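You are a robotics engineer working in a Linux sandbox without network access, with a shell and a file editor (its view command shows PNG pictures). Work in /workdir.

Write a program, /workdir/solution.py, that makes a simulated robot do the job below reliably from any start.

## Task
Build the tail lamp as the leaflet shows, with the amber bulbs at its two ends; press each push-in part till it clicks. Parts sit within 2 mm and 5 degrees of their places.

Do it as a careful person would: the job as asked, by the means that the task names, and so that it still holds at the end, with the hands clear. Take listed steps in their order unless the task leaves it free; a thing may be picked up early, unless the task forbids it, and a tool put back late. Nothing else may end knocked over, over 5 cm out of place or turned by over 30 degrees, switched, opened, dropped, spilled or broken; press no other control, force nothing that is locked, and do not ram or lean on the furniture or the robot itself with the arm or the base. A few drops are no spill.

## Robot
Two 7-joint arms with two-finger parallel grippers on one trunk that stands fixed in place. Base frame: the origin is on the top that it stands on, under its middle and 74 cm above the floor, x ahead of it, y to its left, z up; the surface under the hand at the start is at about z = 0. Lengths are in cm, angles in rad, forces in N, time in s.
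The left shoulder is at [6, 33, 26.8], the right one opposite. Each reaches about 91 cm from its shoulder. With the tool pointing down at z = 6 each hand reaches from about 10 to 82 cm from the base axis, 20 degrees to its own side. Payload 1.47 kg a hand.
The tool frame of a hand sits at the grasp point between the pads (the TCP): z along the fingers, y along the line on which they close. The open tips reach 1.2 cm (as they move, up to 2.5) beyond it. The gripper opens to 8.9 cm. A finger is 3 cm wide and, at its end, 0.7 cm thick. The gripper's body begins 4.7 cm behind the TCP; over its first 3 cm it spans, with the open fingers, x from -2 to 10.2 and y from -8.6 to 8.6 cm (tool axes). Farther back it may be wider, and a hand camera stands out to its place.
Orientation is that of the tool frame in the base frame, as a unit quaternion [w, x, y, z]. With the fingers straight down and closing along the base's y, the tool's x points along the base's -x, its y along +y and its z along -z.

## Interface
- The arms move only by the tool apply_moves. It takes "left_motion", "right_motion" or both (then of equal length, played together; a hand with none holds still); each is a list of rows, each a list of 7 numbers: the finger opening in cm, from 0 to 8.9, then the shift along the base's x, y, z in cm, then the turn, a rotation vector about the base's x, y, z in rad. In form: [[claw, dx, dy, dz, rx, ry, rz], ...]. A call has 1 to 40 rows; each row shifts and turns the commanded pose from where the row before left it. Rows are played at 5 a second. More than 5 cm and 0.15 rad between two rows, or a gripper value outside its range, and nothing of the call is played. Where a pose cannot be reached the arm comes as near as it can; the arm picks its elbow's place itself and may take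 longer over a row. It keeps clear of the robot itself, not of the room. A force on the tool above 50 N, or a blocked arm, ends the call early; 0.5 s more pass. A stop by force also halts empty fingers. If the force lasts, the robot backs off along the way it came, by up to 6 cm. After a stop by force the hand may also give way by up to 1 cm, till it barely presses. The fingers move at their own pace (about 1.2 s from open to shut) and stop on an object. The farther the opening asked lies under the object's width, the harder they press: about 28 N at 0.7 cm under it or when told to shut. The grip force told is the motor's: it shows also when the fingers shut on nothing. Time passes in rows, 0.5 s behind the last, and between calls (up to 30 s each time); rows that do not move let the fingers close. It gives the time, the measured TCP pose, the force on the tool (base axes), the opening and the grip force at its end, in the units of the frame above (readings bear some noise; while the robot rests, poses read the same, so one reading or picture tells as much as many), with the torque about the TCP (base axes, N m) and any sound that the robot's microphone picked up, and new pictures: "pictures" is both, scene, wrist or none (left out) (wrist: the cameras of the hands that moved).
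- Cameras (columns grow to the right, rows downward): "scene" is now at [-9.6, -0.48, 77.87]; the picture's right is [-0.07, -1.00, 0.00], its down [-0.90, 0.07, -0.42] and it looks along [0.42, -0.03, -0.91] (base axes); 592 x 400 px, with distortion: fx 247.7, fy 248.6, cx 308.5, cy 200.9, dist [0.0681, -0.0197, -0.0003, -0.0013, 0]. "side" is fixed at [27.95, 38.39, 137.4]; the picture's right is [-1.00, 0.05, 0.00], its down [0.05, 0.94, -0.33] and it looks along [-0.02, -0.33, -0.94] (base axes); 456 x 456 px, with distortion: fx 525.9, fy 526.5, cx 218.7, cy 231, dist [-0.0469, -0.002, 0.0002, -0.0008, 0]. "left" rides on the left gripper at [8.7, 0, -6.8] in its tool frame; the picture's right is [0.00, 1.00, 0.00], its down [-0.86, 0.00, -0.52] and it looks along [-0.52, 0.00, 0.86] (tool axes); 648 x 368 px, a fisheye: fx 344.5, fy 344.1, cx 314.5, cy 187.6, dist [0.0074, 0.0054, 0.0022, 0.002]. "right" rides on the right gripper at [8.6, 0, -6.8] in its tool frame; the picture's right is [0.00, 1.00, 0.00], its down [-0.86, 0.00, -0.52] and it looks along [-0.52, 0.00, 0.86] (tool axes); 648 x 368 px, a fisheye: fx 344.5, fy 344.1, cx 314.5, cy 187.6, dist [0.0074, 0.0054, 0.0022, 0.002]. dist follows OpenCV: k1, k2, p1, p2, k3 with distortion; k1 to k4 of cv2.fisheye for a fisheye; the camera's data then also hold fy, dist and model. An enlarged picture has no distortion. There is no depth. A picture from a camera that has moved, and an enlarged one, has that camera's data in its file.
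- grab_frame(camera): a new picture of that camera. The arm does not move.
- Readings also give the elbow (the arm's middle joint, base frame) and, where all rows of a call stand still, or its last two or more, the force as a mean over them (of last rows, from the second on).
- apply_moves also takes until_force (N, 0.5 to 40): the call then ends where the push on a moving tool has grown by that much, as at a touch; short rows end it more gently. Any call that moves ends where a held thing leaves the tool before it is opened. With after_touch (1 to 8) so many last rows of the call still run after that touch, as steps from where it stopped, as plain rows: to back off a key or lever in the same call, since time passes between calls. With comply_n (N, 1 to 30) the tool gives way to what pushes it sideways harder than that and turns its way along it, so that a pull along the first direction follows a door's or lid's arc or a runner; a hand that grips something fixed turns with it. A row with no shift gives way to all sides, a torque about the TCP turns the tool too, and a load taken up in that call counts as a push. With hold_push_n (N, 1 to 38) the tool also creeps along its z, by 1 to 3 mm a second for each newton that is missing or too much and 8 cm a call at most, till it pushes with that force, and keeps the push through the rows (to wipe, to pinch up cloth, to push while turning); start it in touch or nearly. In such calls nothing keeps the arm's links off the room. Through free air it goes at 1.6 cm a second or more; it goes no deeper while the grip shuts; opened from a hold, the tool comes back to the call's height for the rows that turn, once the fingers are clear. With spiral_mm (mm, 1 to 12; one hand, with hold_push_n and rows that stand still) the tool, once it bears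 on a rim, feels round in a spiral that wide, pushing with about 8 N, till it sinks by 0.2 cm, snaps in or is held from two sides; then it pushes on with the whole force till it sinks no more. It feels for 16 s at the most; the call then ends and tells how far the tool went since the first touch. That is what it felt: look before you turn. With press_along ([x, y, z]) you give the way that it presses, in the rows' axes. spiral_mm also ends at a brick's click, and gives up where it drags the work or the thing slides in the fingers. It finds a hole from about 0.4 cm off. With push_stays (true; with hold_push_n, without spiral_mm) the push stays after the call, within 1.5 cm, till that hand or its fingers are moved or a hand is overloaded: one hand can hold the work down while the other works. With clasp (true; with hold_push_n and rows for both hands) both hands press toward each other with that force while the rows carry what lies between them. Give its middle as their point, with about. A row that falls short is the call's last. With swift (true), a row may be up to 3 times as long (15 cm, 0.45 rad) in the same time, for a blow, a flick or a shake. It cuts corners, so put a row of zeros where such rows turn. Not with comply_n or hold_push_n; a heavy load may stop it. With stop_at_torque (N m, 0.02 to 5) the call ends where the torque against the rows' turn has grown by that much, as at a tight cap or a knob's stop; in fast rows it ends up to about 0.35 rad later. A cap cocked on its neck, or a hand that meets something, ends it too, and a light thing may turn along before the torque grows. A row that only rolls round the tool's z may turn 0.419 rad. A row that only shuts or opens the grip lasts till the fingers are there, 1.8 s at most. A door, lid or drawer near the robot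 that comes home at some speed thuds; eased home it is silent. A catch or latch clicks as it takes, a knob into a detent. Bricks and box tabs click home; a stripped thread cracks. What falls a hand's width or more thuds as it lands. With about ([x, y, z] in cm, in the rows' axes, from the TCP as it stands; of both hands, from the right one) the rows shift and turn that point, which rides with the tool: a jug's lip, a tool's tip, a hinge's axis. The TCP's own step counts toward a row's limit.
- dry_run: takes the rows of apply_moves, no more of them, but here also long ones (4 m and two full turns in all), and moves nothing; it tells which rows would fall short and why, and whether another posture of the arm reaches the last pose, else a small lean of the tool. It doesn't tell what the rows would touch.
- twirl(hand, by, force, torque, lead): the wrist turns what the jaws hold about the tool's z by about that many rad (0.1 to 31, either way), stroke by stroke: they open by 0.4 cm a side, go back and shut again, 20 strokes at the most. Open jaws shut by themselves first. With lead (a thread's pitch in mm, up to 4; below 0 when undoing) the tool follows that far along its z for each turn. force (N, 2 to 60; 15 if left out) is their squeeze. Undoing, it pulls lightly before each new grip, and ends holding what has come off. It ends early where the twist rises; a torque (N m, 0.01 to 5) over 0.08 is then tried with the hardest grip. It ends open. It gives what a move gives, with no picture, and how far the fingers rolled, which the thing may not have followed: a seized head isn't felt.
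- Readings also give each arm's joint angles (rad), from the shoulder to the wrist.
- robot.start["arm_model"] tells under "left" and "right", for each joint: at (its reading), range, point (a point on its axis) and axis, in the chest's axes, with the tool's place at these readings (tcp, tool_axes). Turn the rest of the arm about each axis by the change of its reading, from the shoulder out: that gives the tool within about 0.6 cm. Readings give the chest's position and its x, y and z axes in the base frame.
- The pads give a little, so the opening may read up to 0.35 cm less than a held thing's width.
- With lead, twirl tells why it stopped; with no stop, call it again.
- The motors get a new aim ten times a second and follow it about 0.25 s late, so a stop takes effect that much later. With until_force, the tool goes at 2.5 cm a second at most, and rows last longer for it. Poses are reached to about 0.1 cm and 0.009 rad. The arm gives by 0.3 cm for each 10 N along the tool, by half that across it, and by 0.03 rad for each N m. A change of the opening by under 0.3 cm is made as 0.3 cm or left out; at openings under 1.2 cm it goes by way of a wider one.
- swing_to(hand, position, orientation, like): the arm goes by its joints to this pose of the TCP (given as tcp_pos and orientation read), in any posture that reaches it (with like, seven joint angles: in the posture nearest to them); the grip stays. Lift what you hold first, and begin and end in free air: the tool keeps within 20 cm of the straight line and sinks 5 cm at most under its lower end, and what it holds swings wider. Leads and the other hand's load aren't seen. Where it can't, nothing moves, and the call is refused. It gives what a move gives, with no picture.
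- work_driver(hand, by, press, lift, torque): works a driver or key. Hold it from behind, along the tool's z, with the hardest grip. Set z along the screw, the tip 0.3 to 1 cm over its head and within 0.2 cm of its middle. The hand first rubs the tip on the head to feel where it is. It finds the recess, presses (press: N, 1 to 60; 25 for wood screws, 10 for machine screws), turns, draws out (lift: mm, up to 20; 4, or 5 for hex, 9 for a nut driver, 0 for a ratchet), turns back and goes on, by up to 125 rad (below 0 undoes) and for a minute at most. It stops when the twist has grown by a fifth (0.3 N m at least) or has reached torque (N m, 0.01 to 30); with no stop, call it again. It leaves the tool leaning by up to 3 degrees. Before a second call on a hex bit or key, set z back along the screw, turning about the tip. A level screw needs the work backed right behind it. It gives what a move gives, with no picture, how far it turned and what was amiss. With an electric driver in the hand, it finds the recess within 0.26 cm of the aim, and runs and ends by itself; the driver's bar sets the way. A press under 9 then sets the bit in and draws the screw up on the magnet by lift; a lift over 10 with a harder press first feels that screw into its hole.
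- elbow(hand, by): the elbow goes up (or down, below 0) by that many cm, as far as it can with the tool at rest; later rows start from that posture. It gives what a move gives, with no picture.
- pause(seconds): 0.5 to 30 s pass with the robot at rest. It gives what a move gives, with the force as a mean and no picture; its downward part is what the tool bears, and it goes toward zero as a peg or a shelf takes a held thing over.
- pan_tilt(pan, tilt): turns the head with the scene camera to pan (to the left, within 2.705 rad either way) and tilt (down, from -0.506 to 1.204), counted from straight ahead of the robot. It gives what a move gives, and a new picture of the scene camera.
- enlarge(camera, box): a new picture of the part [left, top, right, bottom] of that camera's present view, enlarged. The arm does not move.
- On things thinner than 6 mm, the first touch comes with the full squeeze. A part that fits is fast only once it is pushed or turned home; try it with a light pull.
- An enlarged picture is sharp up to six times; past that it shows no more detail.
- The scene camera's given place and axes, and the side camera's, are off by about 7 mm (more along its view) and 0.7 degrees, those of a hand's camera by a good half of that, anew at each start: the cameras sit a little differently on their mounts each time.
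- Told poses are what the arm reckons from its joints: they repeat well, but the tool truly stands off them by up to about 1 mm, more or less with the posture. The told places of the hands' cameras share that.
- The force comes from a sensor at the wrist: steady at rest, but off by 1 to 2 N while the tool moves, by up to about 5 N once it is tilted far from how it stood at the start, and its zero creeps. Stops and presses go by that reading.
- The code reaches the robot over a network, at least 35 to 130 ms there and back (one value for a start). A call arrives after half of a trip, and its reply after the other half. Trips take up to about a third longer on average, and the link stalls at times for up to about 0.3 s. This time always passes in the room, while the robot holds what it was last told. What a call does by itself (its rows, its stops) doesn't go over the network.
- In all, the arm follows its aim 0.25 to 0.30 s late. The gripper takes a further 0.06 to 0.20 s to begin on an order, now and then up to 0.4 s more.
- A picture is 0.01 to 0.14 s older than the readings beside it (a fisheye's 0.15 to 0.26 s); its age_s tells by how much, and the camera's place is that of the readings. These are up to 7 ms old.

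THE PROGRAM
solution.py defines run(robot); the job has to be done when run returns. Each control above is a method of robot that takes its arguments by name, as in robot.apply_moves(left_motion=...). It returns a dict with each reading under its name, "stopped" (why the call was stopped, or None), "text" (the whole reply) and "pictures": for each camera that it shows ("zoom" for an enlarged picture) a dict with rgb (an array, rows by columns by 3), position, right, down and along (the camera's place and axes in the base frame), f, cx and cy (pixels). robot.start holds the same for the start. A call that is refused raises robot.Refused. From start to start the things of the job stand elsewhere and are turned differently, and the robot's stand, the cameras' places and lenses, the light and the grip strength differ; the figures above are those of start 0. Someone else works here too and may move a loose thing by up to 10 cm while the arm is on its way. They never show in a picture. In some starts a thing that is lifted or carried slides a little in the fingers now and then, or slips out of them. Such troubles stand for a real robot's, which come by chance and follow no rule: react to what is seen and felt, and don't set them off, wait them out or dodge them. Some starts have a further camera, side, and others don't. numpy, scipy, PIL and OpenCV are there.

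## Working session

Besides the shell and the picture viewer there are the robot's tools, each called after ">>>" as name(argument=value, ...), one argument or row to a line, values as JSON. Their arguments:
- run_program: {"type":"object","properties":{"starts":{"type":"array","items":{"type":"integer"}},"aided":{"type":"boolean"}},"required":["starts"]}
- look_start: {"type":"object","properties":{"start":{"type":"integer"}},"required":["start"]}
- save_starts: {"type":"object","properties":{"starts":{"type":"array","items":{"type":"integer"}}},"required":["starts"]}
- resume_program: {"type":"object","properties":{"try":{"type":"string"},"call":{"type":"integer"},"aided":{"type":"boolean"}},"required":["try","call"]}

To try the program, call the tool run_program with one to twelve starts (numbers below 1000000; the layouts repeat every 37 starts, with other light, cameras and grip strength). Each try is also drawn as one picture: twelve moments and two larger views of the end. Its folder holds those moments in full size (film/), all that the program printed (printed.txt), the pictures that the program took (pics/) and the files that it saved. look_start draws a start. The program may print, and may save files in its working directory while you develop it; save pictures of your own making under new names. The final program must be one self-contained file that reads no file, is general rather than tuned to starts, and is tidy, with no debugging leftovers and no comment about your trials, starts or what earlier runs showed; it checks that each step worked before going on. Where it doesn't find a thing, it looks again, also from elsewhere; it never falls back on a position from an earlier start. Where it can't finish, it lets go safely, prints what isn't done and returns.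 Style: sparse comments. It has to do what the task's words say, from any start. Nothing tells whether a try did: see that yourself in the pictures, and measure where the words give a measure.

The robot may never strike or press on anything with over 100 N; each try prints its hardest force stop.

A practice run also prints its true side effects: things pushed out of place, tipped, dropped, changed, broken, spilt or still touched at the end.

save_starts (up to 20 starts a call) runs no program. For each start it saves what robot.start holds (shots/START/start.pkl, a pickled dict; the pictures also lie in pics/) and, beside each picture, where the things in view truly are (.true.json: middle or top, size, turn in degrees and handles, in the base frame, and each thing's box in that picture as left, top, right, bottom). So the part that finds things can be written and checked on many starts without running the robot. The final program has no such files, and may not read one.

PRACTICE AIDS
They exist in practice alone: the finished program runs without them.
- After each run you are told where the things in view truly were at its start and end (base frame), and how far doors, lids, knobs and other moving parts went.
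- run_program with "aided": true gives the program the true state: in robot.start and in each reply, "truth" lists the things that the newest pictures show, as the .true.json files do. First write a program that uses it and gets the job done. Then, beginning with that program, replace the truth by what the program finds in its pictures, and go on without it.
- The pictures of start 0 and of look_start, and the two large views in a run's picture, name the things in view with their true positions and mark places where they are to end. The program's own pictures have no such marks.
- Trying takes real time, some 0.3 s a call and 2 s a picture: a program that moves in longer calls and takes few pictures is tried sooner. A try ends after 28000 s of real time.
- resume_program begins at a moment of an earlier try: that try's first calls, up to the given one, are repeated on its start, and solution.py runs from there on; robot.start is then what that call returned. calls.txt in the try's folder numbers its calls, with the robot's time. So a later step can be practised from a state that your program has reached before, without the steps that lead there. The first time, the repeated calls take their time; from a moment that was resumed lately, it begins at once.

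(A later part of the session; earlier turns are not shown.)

>>> run_program(
  starts=[12],
)

```text
start 12: the program ran to its end; ended at 1626 s after 934 calls; force stops 0; side effects: none; picture: runs/015_start12/film.png
truly, at the start (base frame, cm): tail lamp housing middle [32.6, 0.2, 1.9], turned -83.0 degrees; reflector cup middle [47.8, 38.2, 1.8], turned -90.0 degrees; reflector cup middle [47.8, 31.2, 1.8], turned -90.0 degrees; reflector cup middle [39.4, 41.7, 1.8], turned 86.0 degrees; reflector cup middle [47.5, 24.0, 1.8], turned 127.0 degrees; steel collar middle [37.3, 32.8, 2.0], turned 172.0 degrees; steel collar middle [37.0, 27.2, 2.0], turned 12.0 degrees; amber bulb middle [33.8, 28.7, 3.0], turned -90.0 degrees; clear bulb middle [31.8, 43.0, 1.9], turned 107.0 degrees; clear bulb middle [30.9, 34.5, 2.8], turned -103.0 degrees; amber bulb middle [25.3, 23.9, 2.8], turned 148.0 degrees; small plate bulb middle [40.8, 23.7, 2.3], turned -90.0 degrees; red lens middle [52.2, -31.3, 3.2], turned 67.0 degrees; indicator lens middle [40.2, -24.2, 3.2], turned -89.0 degrees; indicator lens middle [40.2, -39.2, 3.2], turned -139.0 degrees; small plate lens middle [51.6, -42.6, 2.2], turned 90.0 degrees
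truly, at the end (base frame, cm): tail lamp housing middle [32.6, 0.2, 1.9], turned -83.0 degrees; reflector cup middle [33.7, -9.0, 3.7], turned -98.0 degrees; reflector cup middle [32.9, -2.5, 3.7], turned 128.0 degrees; reflector cup middle [31.4, 9.4, 3.7], turned -146.0 degrees; reflector cup middle [32.2, 2.9, 3.7], turned -53.0 degrees; steel collar middle [37.3, 32.8, 2.0], turned 172.0 degrees; steel collar middle [37.0, 27.2, 2.0], turned 12.0 degrees; amber bulb middle [31.4, 9.4, 4.8], turned -83.0 degrees; clear bulb middle [45.4, 14.0, 1.0], turned 2.0 degrees; clear bulb middle [29.6, 30.3, 2.8], turned 72.0 degrees; amber bulb middle [33.7, -9.0, 4.8], turned -84.0 degrees; small plate bulb middle [40.8, 23.7, 2.3], turned -90.0 degrees; red lens middle [52.2, -31.3, 3.2], turned 67.0 degrees; indicator lens middle [40.2, -24.2, 3.2], turned -89.0 degrees; indicator lens middle [40.2, -39.2, 3.2], turned -139.0 degrees; small plate lens middle [51.6, -42.6, 2.2], turned 90.0 degrees
934 calls 152 pics 1295s cpu 77s |  held. 347:the amber bulb cannot be fitted as it is held. 379:the amber bulb cannot be fitted as it is held. 439:the amber bulb cannot be fitted as it is held. 465:the amber bulb cannot be fitted as it is held. 493:the amber bulb cannot be fitted as it is held. 521:the amber bulb cannot be fitted as it is held. 547:the amber bulb cannot be fitted as it is held. 575:the amber bulb cannot be fitted as it is held. 637:the clear bulb cannot be fitted as it is held. 694:the clear bulb cannot be fitted as it is held. 717:the fingers met something beside the clear bulb. 736:the clear bulb slipped out. 762:the clear bulb cannot be fitted as it is held. 790:the clear bulb cannot be fitted as it is held. 816:the clear bulb cannot be fitted as it is held.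 844:the clear bulb cannot be fitted as it is held. 871:the clear bulb cannot be fitted as it is held. 927:the clear bulb cannot be fitted as it is held. 934:Not fitted: clear bulb, clear bulb, small bulb, indicator lens, indicator lens, red lens, small lens, round reflector, round reflector, grommet, grommet, steel collar, steel collar, relay.
```

```bash
cd /workdir && ls && wc -l src/*.py
```

```text
dev
mk.sh
pics
runs
shots
solution.py
src
start0
truthsum.py
  167 src/a_geom.py
   92 src/b_kin.py
   55 src/c_cues.py
  153 src/c_view.py
  168 src/d_find.py
  154 src/d_lamp.py
  112 src/d_parts.py
  198 src/e_arm.py
  226 src/f_plan.py
  174 src/g_cell.py
  250 src/h_job.py
 1749 total
```

```bash
cd /workdir && cat src/h_job.py
```

```text
# ---------------------------------------------------------------- the job

PRESS = 29
ALL_ROUND = np.radians(np.arange(-180, 180, 10))


class Job(Cell):
    def pick(self, arm, part, grasp, width):
        kind, T = part.kind, part.pose @ grasp
        arm.grip(width + 0.7)
        arm.approach(shifted(T, Z * (0.8 + max(move(part.pose, kind.shape.corners)[:, 2].max() - move(T, arm.tips)[:, 2].min(), 0))))
        arm.settle(pose((*T[:2, 3], arm.tool[2, 3]), T[:3, :3]))
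        if arm.touch(arm.tool[2, 3] - T[2, 3], 0.15) and arm.tool[2, 3] > T[2, 3] + 0.25:
            raise Trouble(f"the fingers met something beside the {kind.name}")
        arm.grip(max(width - kind.squeeze, 0))
        if not width - 0.45 < arm.width < width + 0.3 or arm.read("grip_force") < 2:
            arm.grip(width + 0.7)
            raise Trouble(f"the fingers missed the {kind.name}")
        self.loose.remove(part)
        held = inv(arm.tool) @ part.pose
        held[1, 3] -= move(held, Z * (kind.low + kind.top) / 2)[1]
        arm.part, arm.span = Part(kind, held, 0.7), arm.width
        arm.rows([0.2 * np.r_[Z, 0, 0, 0]] * 6)
        arm.rise()

    def check_hold(self, arm, view, thorough):
        kind = arm.part.kind
        contact = np.clip(move(arm.part.pose, Z * (kind.low + kind.top) / 2), (-1.2, 0, -1), (1.2, 0, fingertip(arm.span) - 0.3))
        found = find_held(view, arm.tool, arm.part, contact, thorough)
        if found.score > 0.2:
            arm.part = found
        elif thorough:
            raise Trouble(f"the {kind.name} is not seen in the fingers")

    def study_hold(self, arm):
        """Looks at the held part against the bare table."""
        terrain, part = self.terrain(), arm.part
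        aim = unit(move(inv(CAMERA), part.middle))
        between = (arm.tool[:3, 3] + self.housing[:3, 3]) / 2
        for spot in terrain.spots(self.room, arm.side, between, min(1.5 * part.kind.shape.radius + 1, 6), 3):
            for q in Planner(arm, terrain).viewpoints(spot, 22, 1, aim):
                arm.swing(q)
                self.call("pause", seconds=0.5)
                return self.check_hold(arm, self.picture(arm, move(arm.tool, part.middle), part.kind.shape.radius + 1), True)
        self.check_hold(arm, self.picture(arm, move(arm.tool, part.middle), part.kind.shape.radius + 1), True)

    def set_down(self, arm, T):
        arm.approach(shifted(T, Z))
        arm.touch(1.5)
        self.loose.append(arm.release(1.0))
        arm.rise()

    def stagings(self, arm, terrain, kind, slopes):
        """Ways in which a part may lie on open stretches of the table, with its top toward the arm first."""
        near = (ZONES[arm.side] + move(self.housing, Z)) / 2
        for slope in slopes:
            for spot in terrain.spots(self.room, arm.side, near, kind.shape.radius + 2.5, 4):
                ends = resting(kind, spot, slope)
                toward = ends[:, :3, 2] @ unit((SHOULDER[arm.side] - spot) * (1, 1, 0))
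                yield from np.array_split(ends[np.argsort(-toward)], 3 if slope else 1)

    def put_aside(self, arm):
        """Lays the held part on the bare table, as nearly as it rests by itself."""
        part, terrain = arm.part, self.terrain()
        closing = part.pose[1, :2]
        level = pose(R=turn(Z * -np.round(np.arctan2(-closing[0], closing[1]) / (0.01 if part.kind.round else TAU / 4)) * (0.01 if part.kind.round else TAU / 4)))
        planner = Planner(arm, terrain)
        for raised in (0, 0.5):
            for ends in self.stagings(arm, terrain, part.kind, part.kind.rests + (0, 0.5, 1.0, 1.5, 2.2, np.pi)):
                tools = pose(Z * raised) @ ends @ level @ inv(part.pose)
                k = planner.place(tools, arm.span)
                if k is not None:
                    return self.set_down(arm, tools[k])
        raise Trouble(f"there is no room to put the {part.kind.name} down")

    def restage(self, arm, part, seat=None):
        """Moves a part to where it can be taken for its seat, or at least stands it up further; tells whether there is a way."""
        kind, terrain = part.kind, self.terrain(part)
        slopes = [s for s in kind.rests if s < tilt(part.pose) + 0.35] or kind.rests[:1]
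        for hand in (arm, arm.other):
            planner, plans = Planner(hand, terrain), []
            for ends in self.stagings(hand, terrain, kind, slopes):
                plan = planner.carry(part, ends, ALL_ROUND)
                if plan and (not plans or abs(tilt(plan[3]) - tilt(plans[0][3])) < 0.1):
                    plans.append(plan)
                    if seat is None or planner.direct(Part(kind, plan[3]), self.housing @ seat):
                        plans.reverse()
                        break
                if len(plans) > 3 or plan and plans[-1] is not plan:
                    break
            if plans:
                _, grasp, width, end = plans[0]
                self.pick(self.use(hand.side), part, grasp, width)
                self.set_down(hand, end @ grasp)
                return True
        return False

    def make_room(self, arm, part):
        """Moves away the neighbour that keeps the fingers from a part."""
        neighbours = sorted((p for p in self.loose if p is not part), key=lambda p: norm(p.middle - part.middle) - p.kind.shape.radius)
        for other in neighbours[:3]:
            if norm(other.middle - part.middle) - other.kind.shape.radius - part.kind.shape.radius < 5:
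                if self.restage(self.inspect(other)[0], other):
                    return
        raise Trouble(f"the fingers find no way to the {part.kind.name}")

    def line_up(self, arm, end, height):
        """Brings the held part to that height over its end, by what the camera shows of both."""
        kind = arm.part.kind
        for _ in range(4):
            view = self.picture(arm, move(arm.tool, arm.part.pose[:3, 3]), kind.shape.radius + 4)
            self.check_hold(arm, view, False)
            seen, score = refit_housing([view.without([(kind.shape, arm.tool @ arm.part.pose)], 0.15)], self.housing, end[:3, 3])
            if score < 0.15:
                self.refind_housing(arm)
                arm.approach(shifted(self.housing @ end, Z * height) @ inv(arm.part.pose))
                continue
            self.housing = flat_on_table(seen)
            T = shifted(seen @ end, Z * height) @ inv(arm.part.pose)
            error = difference(arm.tool, T)
            arm.settle(T)
            if norm(error[:3]) < 0.45 and norm(error[3:]) < 0.1:
                return
        raise Trouble(f"the {kind.name} does not line up with its seat")

    def insert(self, arm, seat):
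        """Sets the held part into its seat and lets go; tells whether it clicked."""
        kind = arm.part.kind
        ends = seat @ about_z(2 if kind.marks else 24)
        k = Planner(arm, self.terrain()).place(self.housing @ ends @ inv(arm.part.pose), arm.span)
        if k is None:
            raise Trouble(f"the {kind.name} cannot be fitted as it is held")
        height, inside = kind.entry - seat[2, 3] + 0.7, (kind.entry + seat[2, 3] + 0.15) / 2

        def sunk():
            return move(arm.tool, arm.part.pose[:3, 3])[2] < inside

        arm.approach(shifted(self.housing @ ends[k], Z * height) @ inv(arm.part.pose))
        for twist in (0, 0.12, -0.12) if kind.round and kind.marks else (0, 0):
            self.line_up(arm, ends[k] @ pose(R=turn(Z * twist)), height)
            arm.touch(height + 0.5)
            clicked = not sunk() and arm.push(8, spiral_mm=3)
            if sunk():
                firm = tilt(arm.tool @ pose(R=DOWN)) < 0.25 and kind.squeeze > 0.5
                clicked |= arm.push(4 if kind is CUP else PRESS if firm else 7, comply_n=2)
                arm.release()
                arm.rise()
                return clicked
            arm.slide(shifted(arm.tool, Z * 0.8))
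        raise Trouble(f"the {kind.name} does not find its seat")

    def press(self, arm, kind, seat):
        """Presses a part home with the shut fingers; tells whether it clicked, and how far over home it is then."""
        top, asides = move(self.housing @ seat, Z * kind.height), (0, 0.5, -0.5, 1, -1)
        tools = np.concatenate([pose(top + 0.2 * Z) @ about_z(24) @ pose(R=DOWN) @ pose((x, 0, -fingertip(0))) for x in asides])
        extra = np.repeat(np.square(asides), 24) + 0.1 * norm(tools[:, :3, 0] - arm.tool[:3, 0])
        arm.rise()
        arm.grip(0)
        k = Planner(arm, self.terrain()).place(tools, 0, extra)
        if k is None:
            raise Trouble(f"the fingers find no way to press the {kind.name}")
        arm.approach(shifted(tools[k], Z * 1.2))
        arm.settle(shifted(tools[k], Z * 1.2))
        clicked = arm.touch(1.8) and arm.push(PRESS, comply_n=2)
        over = arm.tool[2, 3] - fingertip(0) - top[2]
        arm.rise()
        return clicked, over

    def sits(self, part, seat, views):
        """Whether the part is in its seat, if not yet home."""
        if norm(part.pose[:3, 3] - move(self.housing, seat[:3, 3])) > 1.5:
            return False
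        seen, score = refit_housing([view.without([part.thing], 0.1) for view in views], self.housing, seat[:3, 3])
        off = inv((seen if score > 0.15 else self.housing) @ seat) @ part.pose
        return norm(off[:2, 3]) < 0.3 and off[2, 3] < (part.kind.entry - seat[2, 3]) * 0.6 and tilt(off) < 0.17

    def work_on(self, kind, seat):
        """One round of work toward filling a seat; tells whether it is filled."""
        if not any(p.kind is kind for p in self.loose):
            self.search(kind)
        place = move(self.housing, seat[:3, 3])
        part = min((p for p in self.loose if p.kind is kind), key=lambda p: (norm(p.middle - place) > 4, p.tries, -p.score))
        part.tries += 1
        arm, views = self.inspect(part)
        if self.sits(part, seat, views):
            self.loose.remove(part)
            clicked, over = (False, 0) if kind is CUP else self.press(arm, kind, seat)
            if clicked or abs(over) < 0.25:
                return True
            self.loose.append(part)
            raise Trouble(f"the {kind.name} does not go home")
        terrain = self.terrain(part)
        for hand in (arm, arm.other):
            plan = Planner(hand, terrain).direct(part, self.housing @ seat)
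            if plan:
                self.pick(self.use(hand.side), part, *plan[1:3])
                self.study_hold(hand)
                if self.insert(hand, seat) or kind is not CUP and self.press(hand, kind, seat)[0]:
                    return True
                self.loose.append(Part(kind, self.housing @ seat))
                return False
        if not self.restage(arm, part, seat):
            self.make_room(arm, part)
        return False

    def free_hands(self):
        for arm in self.arms.values():
            try:
                arm.rise()
                if arm.part:
                    self.put_aside(arm)
            except Trouble as trouble:
                print(f"Putting a part down: {trouble}.")
                if arm.part:
                    for _ in range(5):
                        if arm.touch(3.0):
                            break
                    self.loose.append(arm.release())
                arm.rise()

    def persist(self, step, tries):
        for _ in range(tries):
            try:
                if step() is not False:
                    return True
            except Trouble as trouble:
                print(f"Trying again: {trouble}.")
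                self.persist(self.free_hands, 2) if step != self.free_hands else None
        return False

    def build(self):
        """Does the job, and returns what is left of it."""
        todo = [(kind, seat) for kind in LEAFLET_ORDER for seat in kind.seats]
        if not self.persist(self.get_bearings, 3):
            return todo
        for side in ("right", "left"):
            self.persist(lambda: self.survey(ZONES[side], 40, [k for k in LEAFLET_ORDER if k.side == side]), 2)
        while todo and self.persist(lambda: self.work_on(*todo[0]), 12):
            self.fitted.append(Part(*todo.pop(0)))
        return todo


def run(robot):
    job = Job(robot)
    left = job.build()
    for arm in job.arms.values():
        job.persist(arm.park, 2)
    print("Not fitted: " + ", ".join(kind.name for kind, _ in left) + "." if left else "The tail lamp is built.")
```

```bash
cd /workdir && cat src/f_plan.py src/e_arm.py
```

```text
# ---------------------------------------------------------------- heights over the table, and grasps that keep clear of them

STEP, CORNER, CELLS = 0.15, np.array([0.0, -69.0]), (900, 500)
TRAY_TOP = 0.9


def cell_of(points):
    return (np.asarray(points)[..., :2] - CORNER) / STEP


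def patch_of(low, high):
    (i0, j0), (i1, j1) = np.clip([cell_of(low), cell_of(high) + 2], 0, CELLS[::-1]).astype(int)
    return np.s_[j0:j1, i0:i1], np.stack(np.meshgrid(np.arange(i0, i1), np.arange(j0, j1)), -1) * STEP + CORNER


def widened(heights, by):
    return cv2.dilate(heights, cv2.getStructuringElement(cv2.MORPH_ELLIPSE, (2 * round(by / STEP) + 1,) * 2))


def carve(relief, views, middle, half):
    """Enters the trays and their wooden holders: what no view sees past."""
    patch, flat = patch_of(middle[:2] - half, middle[:2] + half)
    heights, viewers = 0, 0
    for z, top in ((0.75, TRAY_TOP), (1.5, 1.8), (1.9, 2.1), (2.3, 2.5), (2.7, 2.9)):
        solid, count = np.ones(flat.shape[:2]), 0
        for view in views:
            pixels = view.project(np.dstack([flat, np.full(flat.shape[:2], z)]))
            image = 1 - view.map(green) if top == TRAY_TOP else np.maximum(view.map(wood), ramp(view.map(light), 4.0, 3.7))
            seen = view.sees(pixels)
            solid, count = np.minimum(solid, np.where(seen, sample(image, pixels), 1)), count + seen
        solid = cv2.morphologyEx(((solid > 0.5) & (count > 1)).astype(np.uint8), cv2.MORPH_OPEN, np.ones((3, 3)))
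        heights, viewers = np.maximum(heights, top * solid), count if top == TRAY_TOP else viewers
    relief[patch] = np.where(viewers > 2, heights, np.maximum(relief[patch], heights))


def stamp(heights, things):
    for shape, T in things:
        for solid in shape.solids:
            corners, planes = move(T, solid.corners), solid.planes @ inv(T)
            patch, flat = patch_of(corners.min(0), corners.max(0))
            up = planes[:, 2] > -1e-3
            levels = -(flat @ planes[:, :2].T + planes[:, 3]) / np.where(up, np.maximum(planes[:, 2], 1e-3), planes[:, 2])
            top, bottom = levels[..., up].min(-1), levels[..., ~up].max(-1)
            heights[patch] = np.maximum(heights[patch], np.where(top >= bottom, top, 0))
    return heights


def finger_points(opening):
    edge = [(0.4, 0), (1.1, 0), (1.45, 0.15), (1.6, 0.5), (1.6, 1.2), (1.6, 2), (1.6, 3)]
    points = [(x, y, back) for x, back in edge for y in (0, 0.7)] + [(0.8, 1.25, back) for back in (0.7, 1.5, 2.4)]
    points += [(1.5, 0.3, 4), (1.5, 2.2, 3.2), (0.5, 2.2, 3.2), (1.5, 3, 4.2), (0.5, 3, 4.2)]
    return np.array([(sx * x, sy * (opening / 2 + y), fingertip(opening) - back) for x, y, back in points for sx in (-1, 1) for sy in (-1, 1)])


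PALM = BALLS[LINK == 3]
PALM = (PALM[:, None, 1:4] + PALM[:, None, 5:] * unit(np.mgrid[-1:2, -1:2, -1:2].reshape(3, -1).T)).reshape(-1, 3)


class Terrain:
    def __init__(self, heights):
        self.heights = heights
        self.near, self.wide, self.far = (widened(heights, by) for by in (0.15, 0.45, 1.2))

    def cost(self, tools, *openings):
        """For each tool pose: nothing where the hand is well clear, a little where it is close, infinite where it touches."""
        flat, cost = tools.reshape(-1, 4, 4), np.full(tools.shape[:-2], np.inf)
        left = np.flatnonzero((flat[:, 2, 2] < -0.33) & (np.abs(flat[:, 2, 1]) < 0.65))
        fingers = np.vstack([finger_points(opening) for opening in openings])
        ends = fingers[fingers[:, 2] > fingers[:, 2].max() - 0.6]
        for points, heights, need in ((ends[::3], self.near, 0.14), (fingers, self.near, 0.14), (PALM, self.far, 0.5)):
            left = left[self.gap(flat[left], points, heights) > need]
        cost.flat[left] = 0.5 * ramp(self.gap(flat[left], fingers, self.wide), 0.35, 0)
        return cost

    @staticmethod
    def gap(tools, points, heights):
        places = points @ tools[:, :3, :3].transpose(0, 2, 1) + tools[:, None, :3, 3]
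        return (places[..., 2] - sample(heights, cell_of(places))).min(1)

    def spots(self, room, side, near, need, count):
        """Middles of open stretches of the table that this arm reaches well."""
        flat = patch_of(CORNER, CORNER + 999)[1]
        x, y = np.moveaxis(flat, -1, 0)
        bare = (self.heights < 0.1) & (x > 8) & (x < room.back - 3) & (y > room.right + 3) & (y < room.left - 2)
        space = cv2.distanceTransform(bare.astype(np.uint8), cv2.DIST_L2, 5) * STEP
        radius = norm(flat - SHOULDER[side][:2])
        liking = np.minimum(space, need + 2) - 0.06 * norm(flat - near[:2]) - 0.4 * np.maximum(np.abs(radius - 40) - 14, 0)
        liking -= 3 * np.maximum(need - space, 0) + 0.3 * np.maximum(x - 48, 0)
        found = []
        for _ in range(count):
            k = np.unravel_index(liking.argmax(), liking.shape)
            found.append(np.r_[flat[k], 0])
            liking[norm(flat - flat[k]) < 7] = -np.inf
        return found


def poses(R, position=(0, 0, 0)):
    T = np.zeros(R.shape[:-2] + (4, 4))
    T[..., :3, :3], T[..., :3, 3], T[..., 3, 3] = R, position, 1
    return T


def about_z(n, start=0.0):
    return poses(spin(2, start + np.arange(n) * TAU / n))


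def grasps(part, pitches):
    """For each pair of faces: their turns about the part's axis, their distance, and poses of the tool on them, the firmest first."""
    kind = part.kind
    if kind.round:
        faces = [(about_z(24, np.arctan2(part.pose[2, 1], part.pose[2, 0])), 2 * kind.half[0], 0.0)]
    else:
        faces = [(about_z(2, k * TAU / 4), 2 * kind.half[1 - k], kind.half[k]) for k in (0, 1) if kind.half[1 - k] < 3.8]
    for turns, width, across in faces:
        depths = (0.3, 0.4, 0.5, 0.6, 0.72, 0.85, 1.0, 1.15, 1.3, 1.5) if kind.round else (1.0, 1.4, 1.8, 2.2, 2.8, 3.4)
        pitch, depth, aside = (a.ravel() for a in np.meshgrid(pitches, depths, np.arange(-1.6, 1.7, 0.2)))
        long, tip = (kind.top - kind.low) / 2, fingertip(width)
        beyond = depth - long * np.abs(np.cos(pitch)) - across * np.abs(np.sin(pitch))
        R = DOWN @ spin(1, pitch)
        origin = Z * (kind.low + long) - np.einsum("nij,nj->ni", R, np.c_[aside, 0 * aside, tip - beyond])
        face = np.array([(x, 0, z) for x in np.unique(np.linspace(-across, across, 15)) for z in np.linspace(kind.low, kind.top, 15)])
        x, _, z = np.moveaxis((face - origin[:, None]) @ R, -1, 0)
        corner = np.stack([np.abs(x) - 1.0, z - tip + 0.5], -1)
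        inside = 0.5 - norm(np.maximum(corner, 0)) - np.minimum(corner.max(-1), 0)
        firm = ramp(inside, 0, 0.3).mean(1) * 2 * long * max(across, 1)
        cost = 0.6 / (firm + 0.1) + 0.25 * aside ** 2 + 1.5 * np.minimum(wrap(pitch - kind.pitch) ** 2, 1)
        order = np.argsort(cost)
        order = order[firm[order] > 0.12]
        yield turns, width, poses(R[order], origin[order]), cost[order]


def resting(kind, spot, slope):
    """Poses in which the part lies on the spot at that slope, its y level."""
    found = []
    for R in [turn(Y * s) for s in {slope, -slope}]:
        corners = (kind.shape.corners - kind.shape.middle) @ R.T
        found.append(pose(spot - Z * corners[:, 2].min()) @ about_z(12) @ pose(-R @ kind.shape.middle, R))
    return np.concatenate(found)


class Planner:
    """Chooses tool poses for one arm that are clear of the terrain and within its reach."""

    def __init__(self, arm, terrain):
        self.arm, self.terrain, self.known = arm, terrain, {}

    def reach(self, T):
        key = (*np.round(T[:3, 3] / 2), *np.round(T[:3, :3].ravel(), 2))
            self.known[key] = self.arm.posture(self.arm.above(T, 2.0), T)[1]
        return 0.08 * self.known[key]

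    def best(self, tools, costs):
        """The number of the best tool pose, reach counted, or None."""
        best = (np.inf, None)
        for k in np.argsort(costs):
            if costs[k] >= best[0]:
                break
            best = min(best, (costs[k] + self.reach(tools[k]), k), key=lambda b: b[0])
        return best[1]

    def place(self, tools, width, extra=0.0):
        return self.best(tools, self.terrain.cost(tools, width, width + 0.6) + extra)

    def carry(self, part, ends, pitches, keyed=False):
        """A grasp that serves where the part lies and at one of the ends: the tool's pose in the part's frame, the width, the end."""
        plans = []
        for turns, width, styles, costs in grasps(part, pitches):
            goals = ends @ turns if keyed else ends
            for first in range(0, len(styles), 60):
                chunk = styles[first:first + 60]
                picks = (part.pose @ turns)[:, None] @ chunk
                taking = self.terrain.cost(picks, width, width + 0.7) + 0.8 * np.arccos(np.clip(-picks[..., 2, 2], -1, 1)) ** 2
                usable = np.flatnonzero(np.isfinite(taking).any(0))
                puts = goals[:, None] @ chunk[usable]
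                putting = self.terrain.cost(puts, width, width + 0.6)
                total = taking[:, usable, None].transpose(1, 0, 2) + putting.T[:, None] + costs[first + usable, None, None]
                if keyed:
                    total[:, np.subtract.outer(*[np.arange(len(turns))] * 2) % (len(turns) // 2) > 0] = np.inf
                plan, finite = (np.inf,), np.argwhere(np.isfinite(total))
                for s, a, b in finite[np.argsort(total[np.isfinite(total)])]:
                    if total[s, a, b] + 0.2 >= plan[0]:
                        break
                    cost = total[s, a, b] + self.reach(picks[a, usable[s]])
                    if cost < plan[0] and cost + self.reach(puts[b, s]) < plan[0]:
                        plan = (cost + self.reach(puts[b, s]), turns[a] @ chunk[usable[s]], width, goals[b] @ inv(turns[a]))
                if len(plan) > 1:
                    plans.append(plan)
                if plans and min(p[0] for p in plans) < costs[min(first + 60, len(costs) - 1)] + 1.2:
                    break
        return min(plans, key=lambda p: p[0], default=None)

    def direct(self, part, seat):
        keyed = bool(part.kind.marks)
        return self.carry(part, seat if keyed else seat @ about_z(24), np.radians(np.arange(-50, 51, 10)), keyed)

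    def viewpoints(self, target, distance, count, aim=Z, slant=0.0):
        """Postures from which the hand's camera has the target in the direction aim, from as many sides as may be."""
        arm, choices = self.arm, []
        inward = unit((SHOULDER[arm.side] - target) * (1, 1, 0))
        for lean in (0, 0.3, -0.3, 0.55):
            for R in about_z(12):
                camera = turn(np.cross(inward, Z) * lean) @ R[:3, :3] @ DOWN @ turn(Y * -slant) @ CAMERA[:3, :3]
                way = camera @ aim
                if way[2] < -0.35:
                    T = pose(target - distance * way, camera) @ inv(CAMERA)
                    T = shifted(T, way / way[2] * (arm.above(T, 0.4)[2, 3] - T[2, 3]))
                    sight = target - np.outer(np.linspace(2, 14, 25), way)
                    blind = (sample(self.terrain.heights, cell_of(sight)) > sight[:, 2]).any()
                    choices.append([T, way, 0.3 * abs(lean) + 0.4 * blind, None])
        enough = 1.9 * np.arcsin(np.sin(0.54 + slant) * np.sin(np.pi / max(count, 3)))
        chosen = []
        while choices and len(chosen) < count:
            apart = [min([enough] + [np.arccos(min(c[1] @ d[1], 1)) for d in chosen]) - c[2] for c in choices]
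            turned = [0 if chosen else 0.05 * norm(rotvec(c[0][:3, :3] @ arm.tool[:3, :3].T)) for c in choices]
            choice = choices.pop(int(np.argmax(np.subtract(apart, turned))))
            if choice[3] is not None:
                chosen.append(choice)
                continue
            choice[3], cost = arm.posture(choice[0])
            if choice[3] is not None and arm.clearance(choice[3][None], arm.cell.floor)[0] > 0.2:
                choice[2] += 0.03 * cost
                choices.append(choice)
        return sorted((c[3] for c in chosen), key=lambda q: q[6] * -np.sign(arm.joints[6]))


# ---------------------------------------------------------------- moving

class Trouble(Exception):
    """A step did not go as planned; it may be tried again."""


class NoWay(Trouble):
    """The arm cannot get to a posture from where it is."""


class Arm:
    def __init__(self, cell, side):
        self.cell, self.side = cell, side
        self.claw = OPEN
        self.mount = np.eye(4)
        self.offset = np.zeros(3)
        self.white = np.zeros(3)
        self.part, self.span = None, 0.0

    def read(self, name):
        return np.array(self.cell.state[f"{self.side}_{name}"], float)

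    @property
    def joints(self):
        return self.read("joint angles")

    @property
    def width(self):
        return float(self.read("gripper_width"))

    @property
    def tool(self):
        w, x, y, z = self.read("orientation")
        return pose(self.read("tcp_pos") + self.offset, Rotation.from_quat([x, y, z, w]).as_matrix())

    @property
    def other(self):
        return next(arm for arm in self.cell.arms.values() if arm is not self)

    @property
    def tips(self):
        """The outermost points of the fingers and of what they hold."""
        tips = oblong(1.6, self.claw / 2 + 1.2, 2.5)
        if self.part:
            corners = self.part.kind.shape.corners
            tips = np.vstack([tips, move(self.part.pose, block(*corners.max(0)[:2], 0, corners[:, 2].max()))])
        return tips

    def above(self, T, more=0.0):
        """The pose straight over T at which the hand may travel."""
        return shifted(T, Z * max(self.cell.floor + 0.6 + more - move(T, self.tips)[:, 2].min(), 0))

    def clearance(self, q, floor=0.0):
        """Least gap of each posture to the room, to the robot, and to what stands lower than floor."""
        room, places = self.cell.room, balls(self.side, q)
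        gaps = np.minimum(room.gap(places, BALLS[:, 4]), places[..., 2] - BALLS[:, 5] - floor)
        far = LINK >= 2
        gaps[:, far] = np.minimum(gaps[:, far], room.gap_to_robot(places[:, far], BALLS[far, 5], self.side))
        gaps[:, far] = np.minimum(gaps[:, far], norm(places[:, far] - SHOULDER[self.side]) - BALLS[far, 5] - 9)
        gaps[:, ~far] = np.minimum(gaps[:, ~far], np.hypot(places[:, ~far, 0] + 4, places[:, ~far, 1]) - 14)
        others = balls(self.other.side, self.other.joints)[0]
        apart = norm(places[:, :, None] - others) - BALLS[:, 5, None] - BALLS[:, 5] - 3
        origins, axes = links(self.side, q)
        tips = origins[:, 3, None] + np.einsum("nij,kj->nki", axes[:, 3], self.tips)
        tip_gaps = np.min([room.gap(tips, 1.0), room.gap_to_robot(tips, 0.5, self.side), tips[..., 2] - floor], axis=(0, 2)) if floor else 9
        return np.minimum(np.minimum(gaps.min(1), apart.min((1, 2))), tip_gaps)

    def strain(self, q):
        """How awkward each posture is: near a joint's end, elbow low, wrist twisted, or near something."""
        ends = np.maximum(0.3 - np.minimum(q - LOWEST, HIGHEST - q), 0).sum(1)
        elbow = links(self.side, q)[0][:, 1, 2]
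        twisted = np.maximum(np.abs(q[:, [0, 2, 4]]) - 1.0, 0).sum(1)
        gap = self.clearance(q)
        return 8 * ends + 0.15 * np.maximum(45 - elbow, 0) + twisted + 0.5 * np.maximum(3 - gap, 0) + 99 * (gap < 0)

    def posture(self, *poses):
        """The best posture at the first pose from which the arm can slide on through the others, and its cost."""
        q = postures(self.side, poses[0])
        if not len(q):
            return None, np.inf
        cost, before = self.strain(q), q
        for T in poses[1:]:
            after = postures(self.side, T)
            if not len(after):
                return None, np.inf
            steps = norm((before[:, None] - after) * (0.5, 1, 0.5, 1, 1, 1, 1))
            nearest = steps.argmin(1)
            cost = np.maximum(cost, self.strain(after)[nearest]) + 8 * np.maximum(steps.min(1) - 0.35, 0)
            before = after[nearest]
        best = (cost + 0.35 * norm((q - self.joints) * (1, 1, 1, 1, 1, 1, 0.3))).argmin()
        return (q[best], cost[best]) if cost[best] < 50 else (None, np.inf)

    def passable(self, a, b, floor):
        t = np.linspace(0, 1, int(8 + 7 * np.abs(b - a).max()))[:, None]
        q = a + (b - a) * t
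        gaps, tcp = self.clearance(q, floor), links(self.side, q)[0][:, 3]
        straight = tcp[0] + (tcp[-1] - tcp[0]) * t
        return (gaps.min() > min(0.3, gaps[0] - 0.2, gaps[-1] - 0.2) and norm(tcp - straight).max() < 16
                and tcp[:, 2].min() > min(tcp[0, 2], tcp[-1, 2]) - 3.5)

    def route(self, goal, floor):
        start = self.joints
        if self.passable(start, goal, floor):
            return [goal]
        for spread in np.linspace(0.15, 0.7, 8):
            for legs in (2, 3, 4):
                stops = start + (goal - start) * np.arange(1, legs)[:, None] / legs
                tries = np.clip(stops + self.cell.random.normal(0, spread, (40, 1, 7)), LOWEST + 0.1, HIGHEST - 0.1)
                gaps = self.clearance(tries.reshape(-1, 7), floor).reshape(40, -1).min(1)
                for k in np.argsort(-gaps)[:min(6, (gaps > 1).sum())]:
                    path = [start, *tries[k], goal]
                    if all(self.passable(a, b, floor) for a, b in zip(path, path[1:])):
                        return path[1:]
        raise NoWay("there is no free way for the arm")

    def swing(self, q):
        if q is None:
            raise Trouble("a pose is out of reach")
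        stops = self.route(q, self.cell.floor)
        while stops:
            origins, axes = links(self.side, stops[0])
            x, y, z, w = Rotation.from_matrix(axes[0, 3]).as_quat().tolist()
            try:
                self.cell.call("swing_to", hand=self.side, position=(origins[0, 3] - self.offset).tolist(),
                               orientation=[w, x, y, z], like=stops[0].tolist())
            except self.cell.robot.Refused:
                if np.abs(stops[0] - self.joints).max() < 0.25 or len(stops) > 8:
                    raise NoWay("the arm found no way") from None
                stops.insert(0, (stops[0] + self.joints) / 2)
                continue
            if self.cell.state["stopped"]:
                raise Trouble(f"the arm stopped: {self.cell.state['stopped']}")
            stops.pop(0)

    def rows(self, rows, **options):
        rows = [[float(self.claw), *map(float, row)] for row in rows]
        return self.cell.call("apply_moves", **{f"{self.side}_motion": rows}, **options)

    def steps(self, T, step=2.0):
        now = self.tool
        whole = np.r_[T[:3, 3] - now[:3, 3], rotvec(T[:3, :3] @ now[:3, :3].T)]
        n = int(np.clip(np.ceil(max(norm(whole[:3]) / step, norm(whole[3:]) / 0.12)), 1, 36))
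        return [whole / n] * n

    def slide(self, T, step=2.0, **options):
        return self.rows(self.steps(T, step) + [np.zeros(6)], **options)

    def settle(self, T):
        for _ in range(3):
            self.rows(self.steps(T, 1.0) + [np.zeros(6)] * 2, until_force=8)
            error = difference(self.tool, T)
            if self.cell.state["stopped"] or norm(error[:3]) < 0.04 and norm(error[3:]) < 0.012:
                break

    def approach(self, T):
        """Comes to T from straight above, minding what the hand may meet."""
        self.rise()
        q = self.posture(self.above(T), T)[0]
        if q is None:
            raise Trouble("a pose is out of reach")
        self.swing(q)
        self.slide(T, 0.5, until_force=5)
        if norm(self.tool[:3, 3] - T[:3, 3]) > 0.5:
            raise Trouble("the hand met something on its way down")

    def touch(self, depth, step=0.1):
        """Goes down by that much at most; tells whether it met something."""
        n = int(np.clip(np.ceil(depth / step), 1, 40))
        return bool(self.rows([np.r_[0, 0, -depth / n, 0, 0, 0]] * n, until_force=3)["stopped"])

    def push(self, force, **options):
        """Presses downward; tells whether something clicked."""
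        state = self.rows([np.zeros(6)] * 6, hold_push_n=force, press_along=[0, 0, -1], **options)
        return any(sound in str(state["heard"]) for sound in ("snap", "click"))

    def grip(self, opening):
        if abs(opening - self.claw) > 0.05:
            self.claw = float(np.clip(opening, 0, OPEN))
            self.rows([np.zeros(6)] * 2)

    def release(self, by=0.6):
        part, self.part = self.part, None
        self.grip(self.span + by)
        return Part(part.kind, self.tool @ part.pose)

    def rise(self):
        now = self.tool
        if self.above(now)[2, 3] > now[2, 3] + 0.3:
            self.slide(self.above(now), 1.5)

    def park(self):
        place = (33, 31 if self.side == "left" else -28, 30)
        if norm(self.tool[:3, 3] - place) > 2:
            self.rise()
            choices = [self.posture(pose(place, R[:3, :3] @ DOWN)) for R in about_z(4)]
            self.swing(min(choices, key=lambda c: c[1] + (0 if c[0] is None else 0.3 * abs(c[0][6] - self.joints[6])))[0])
```

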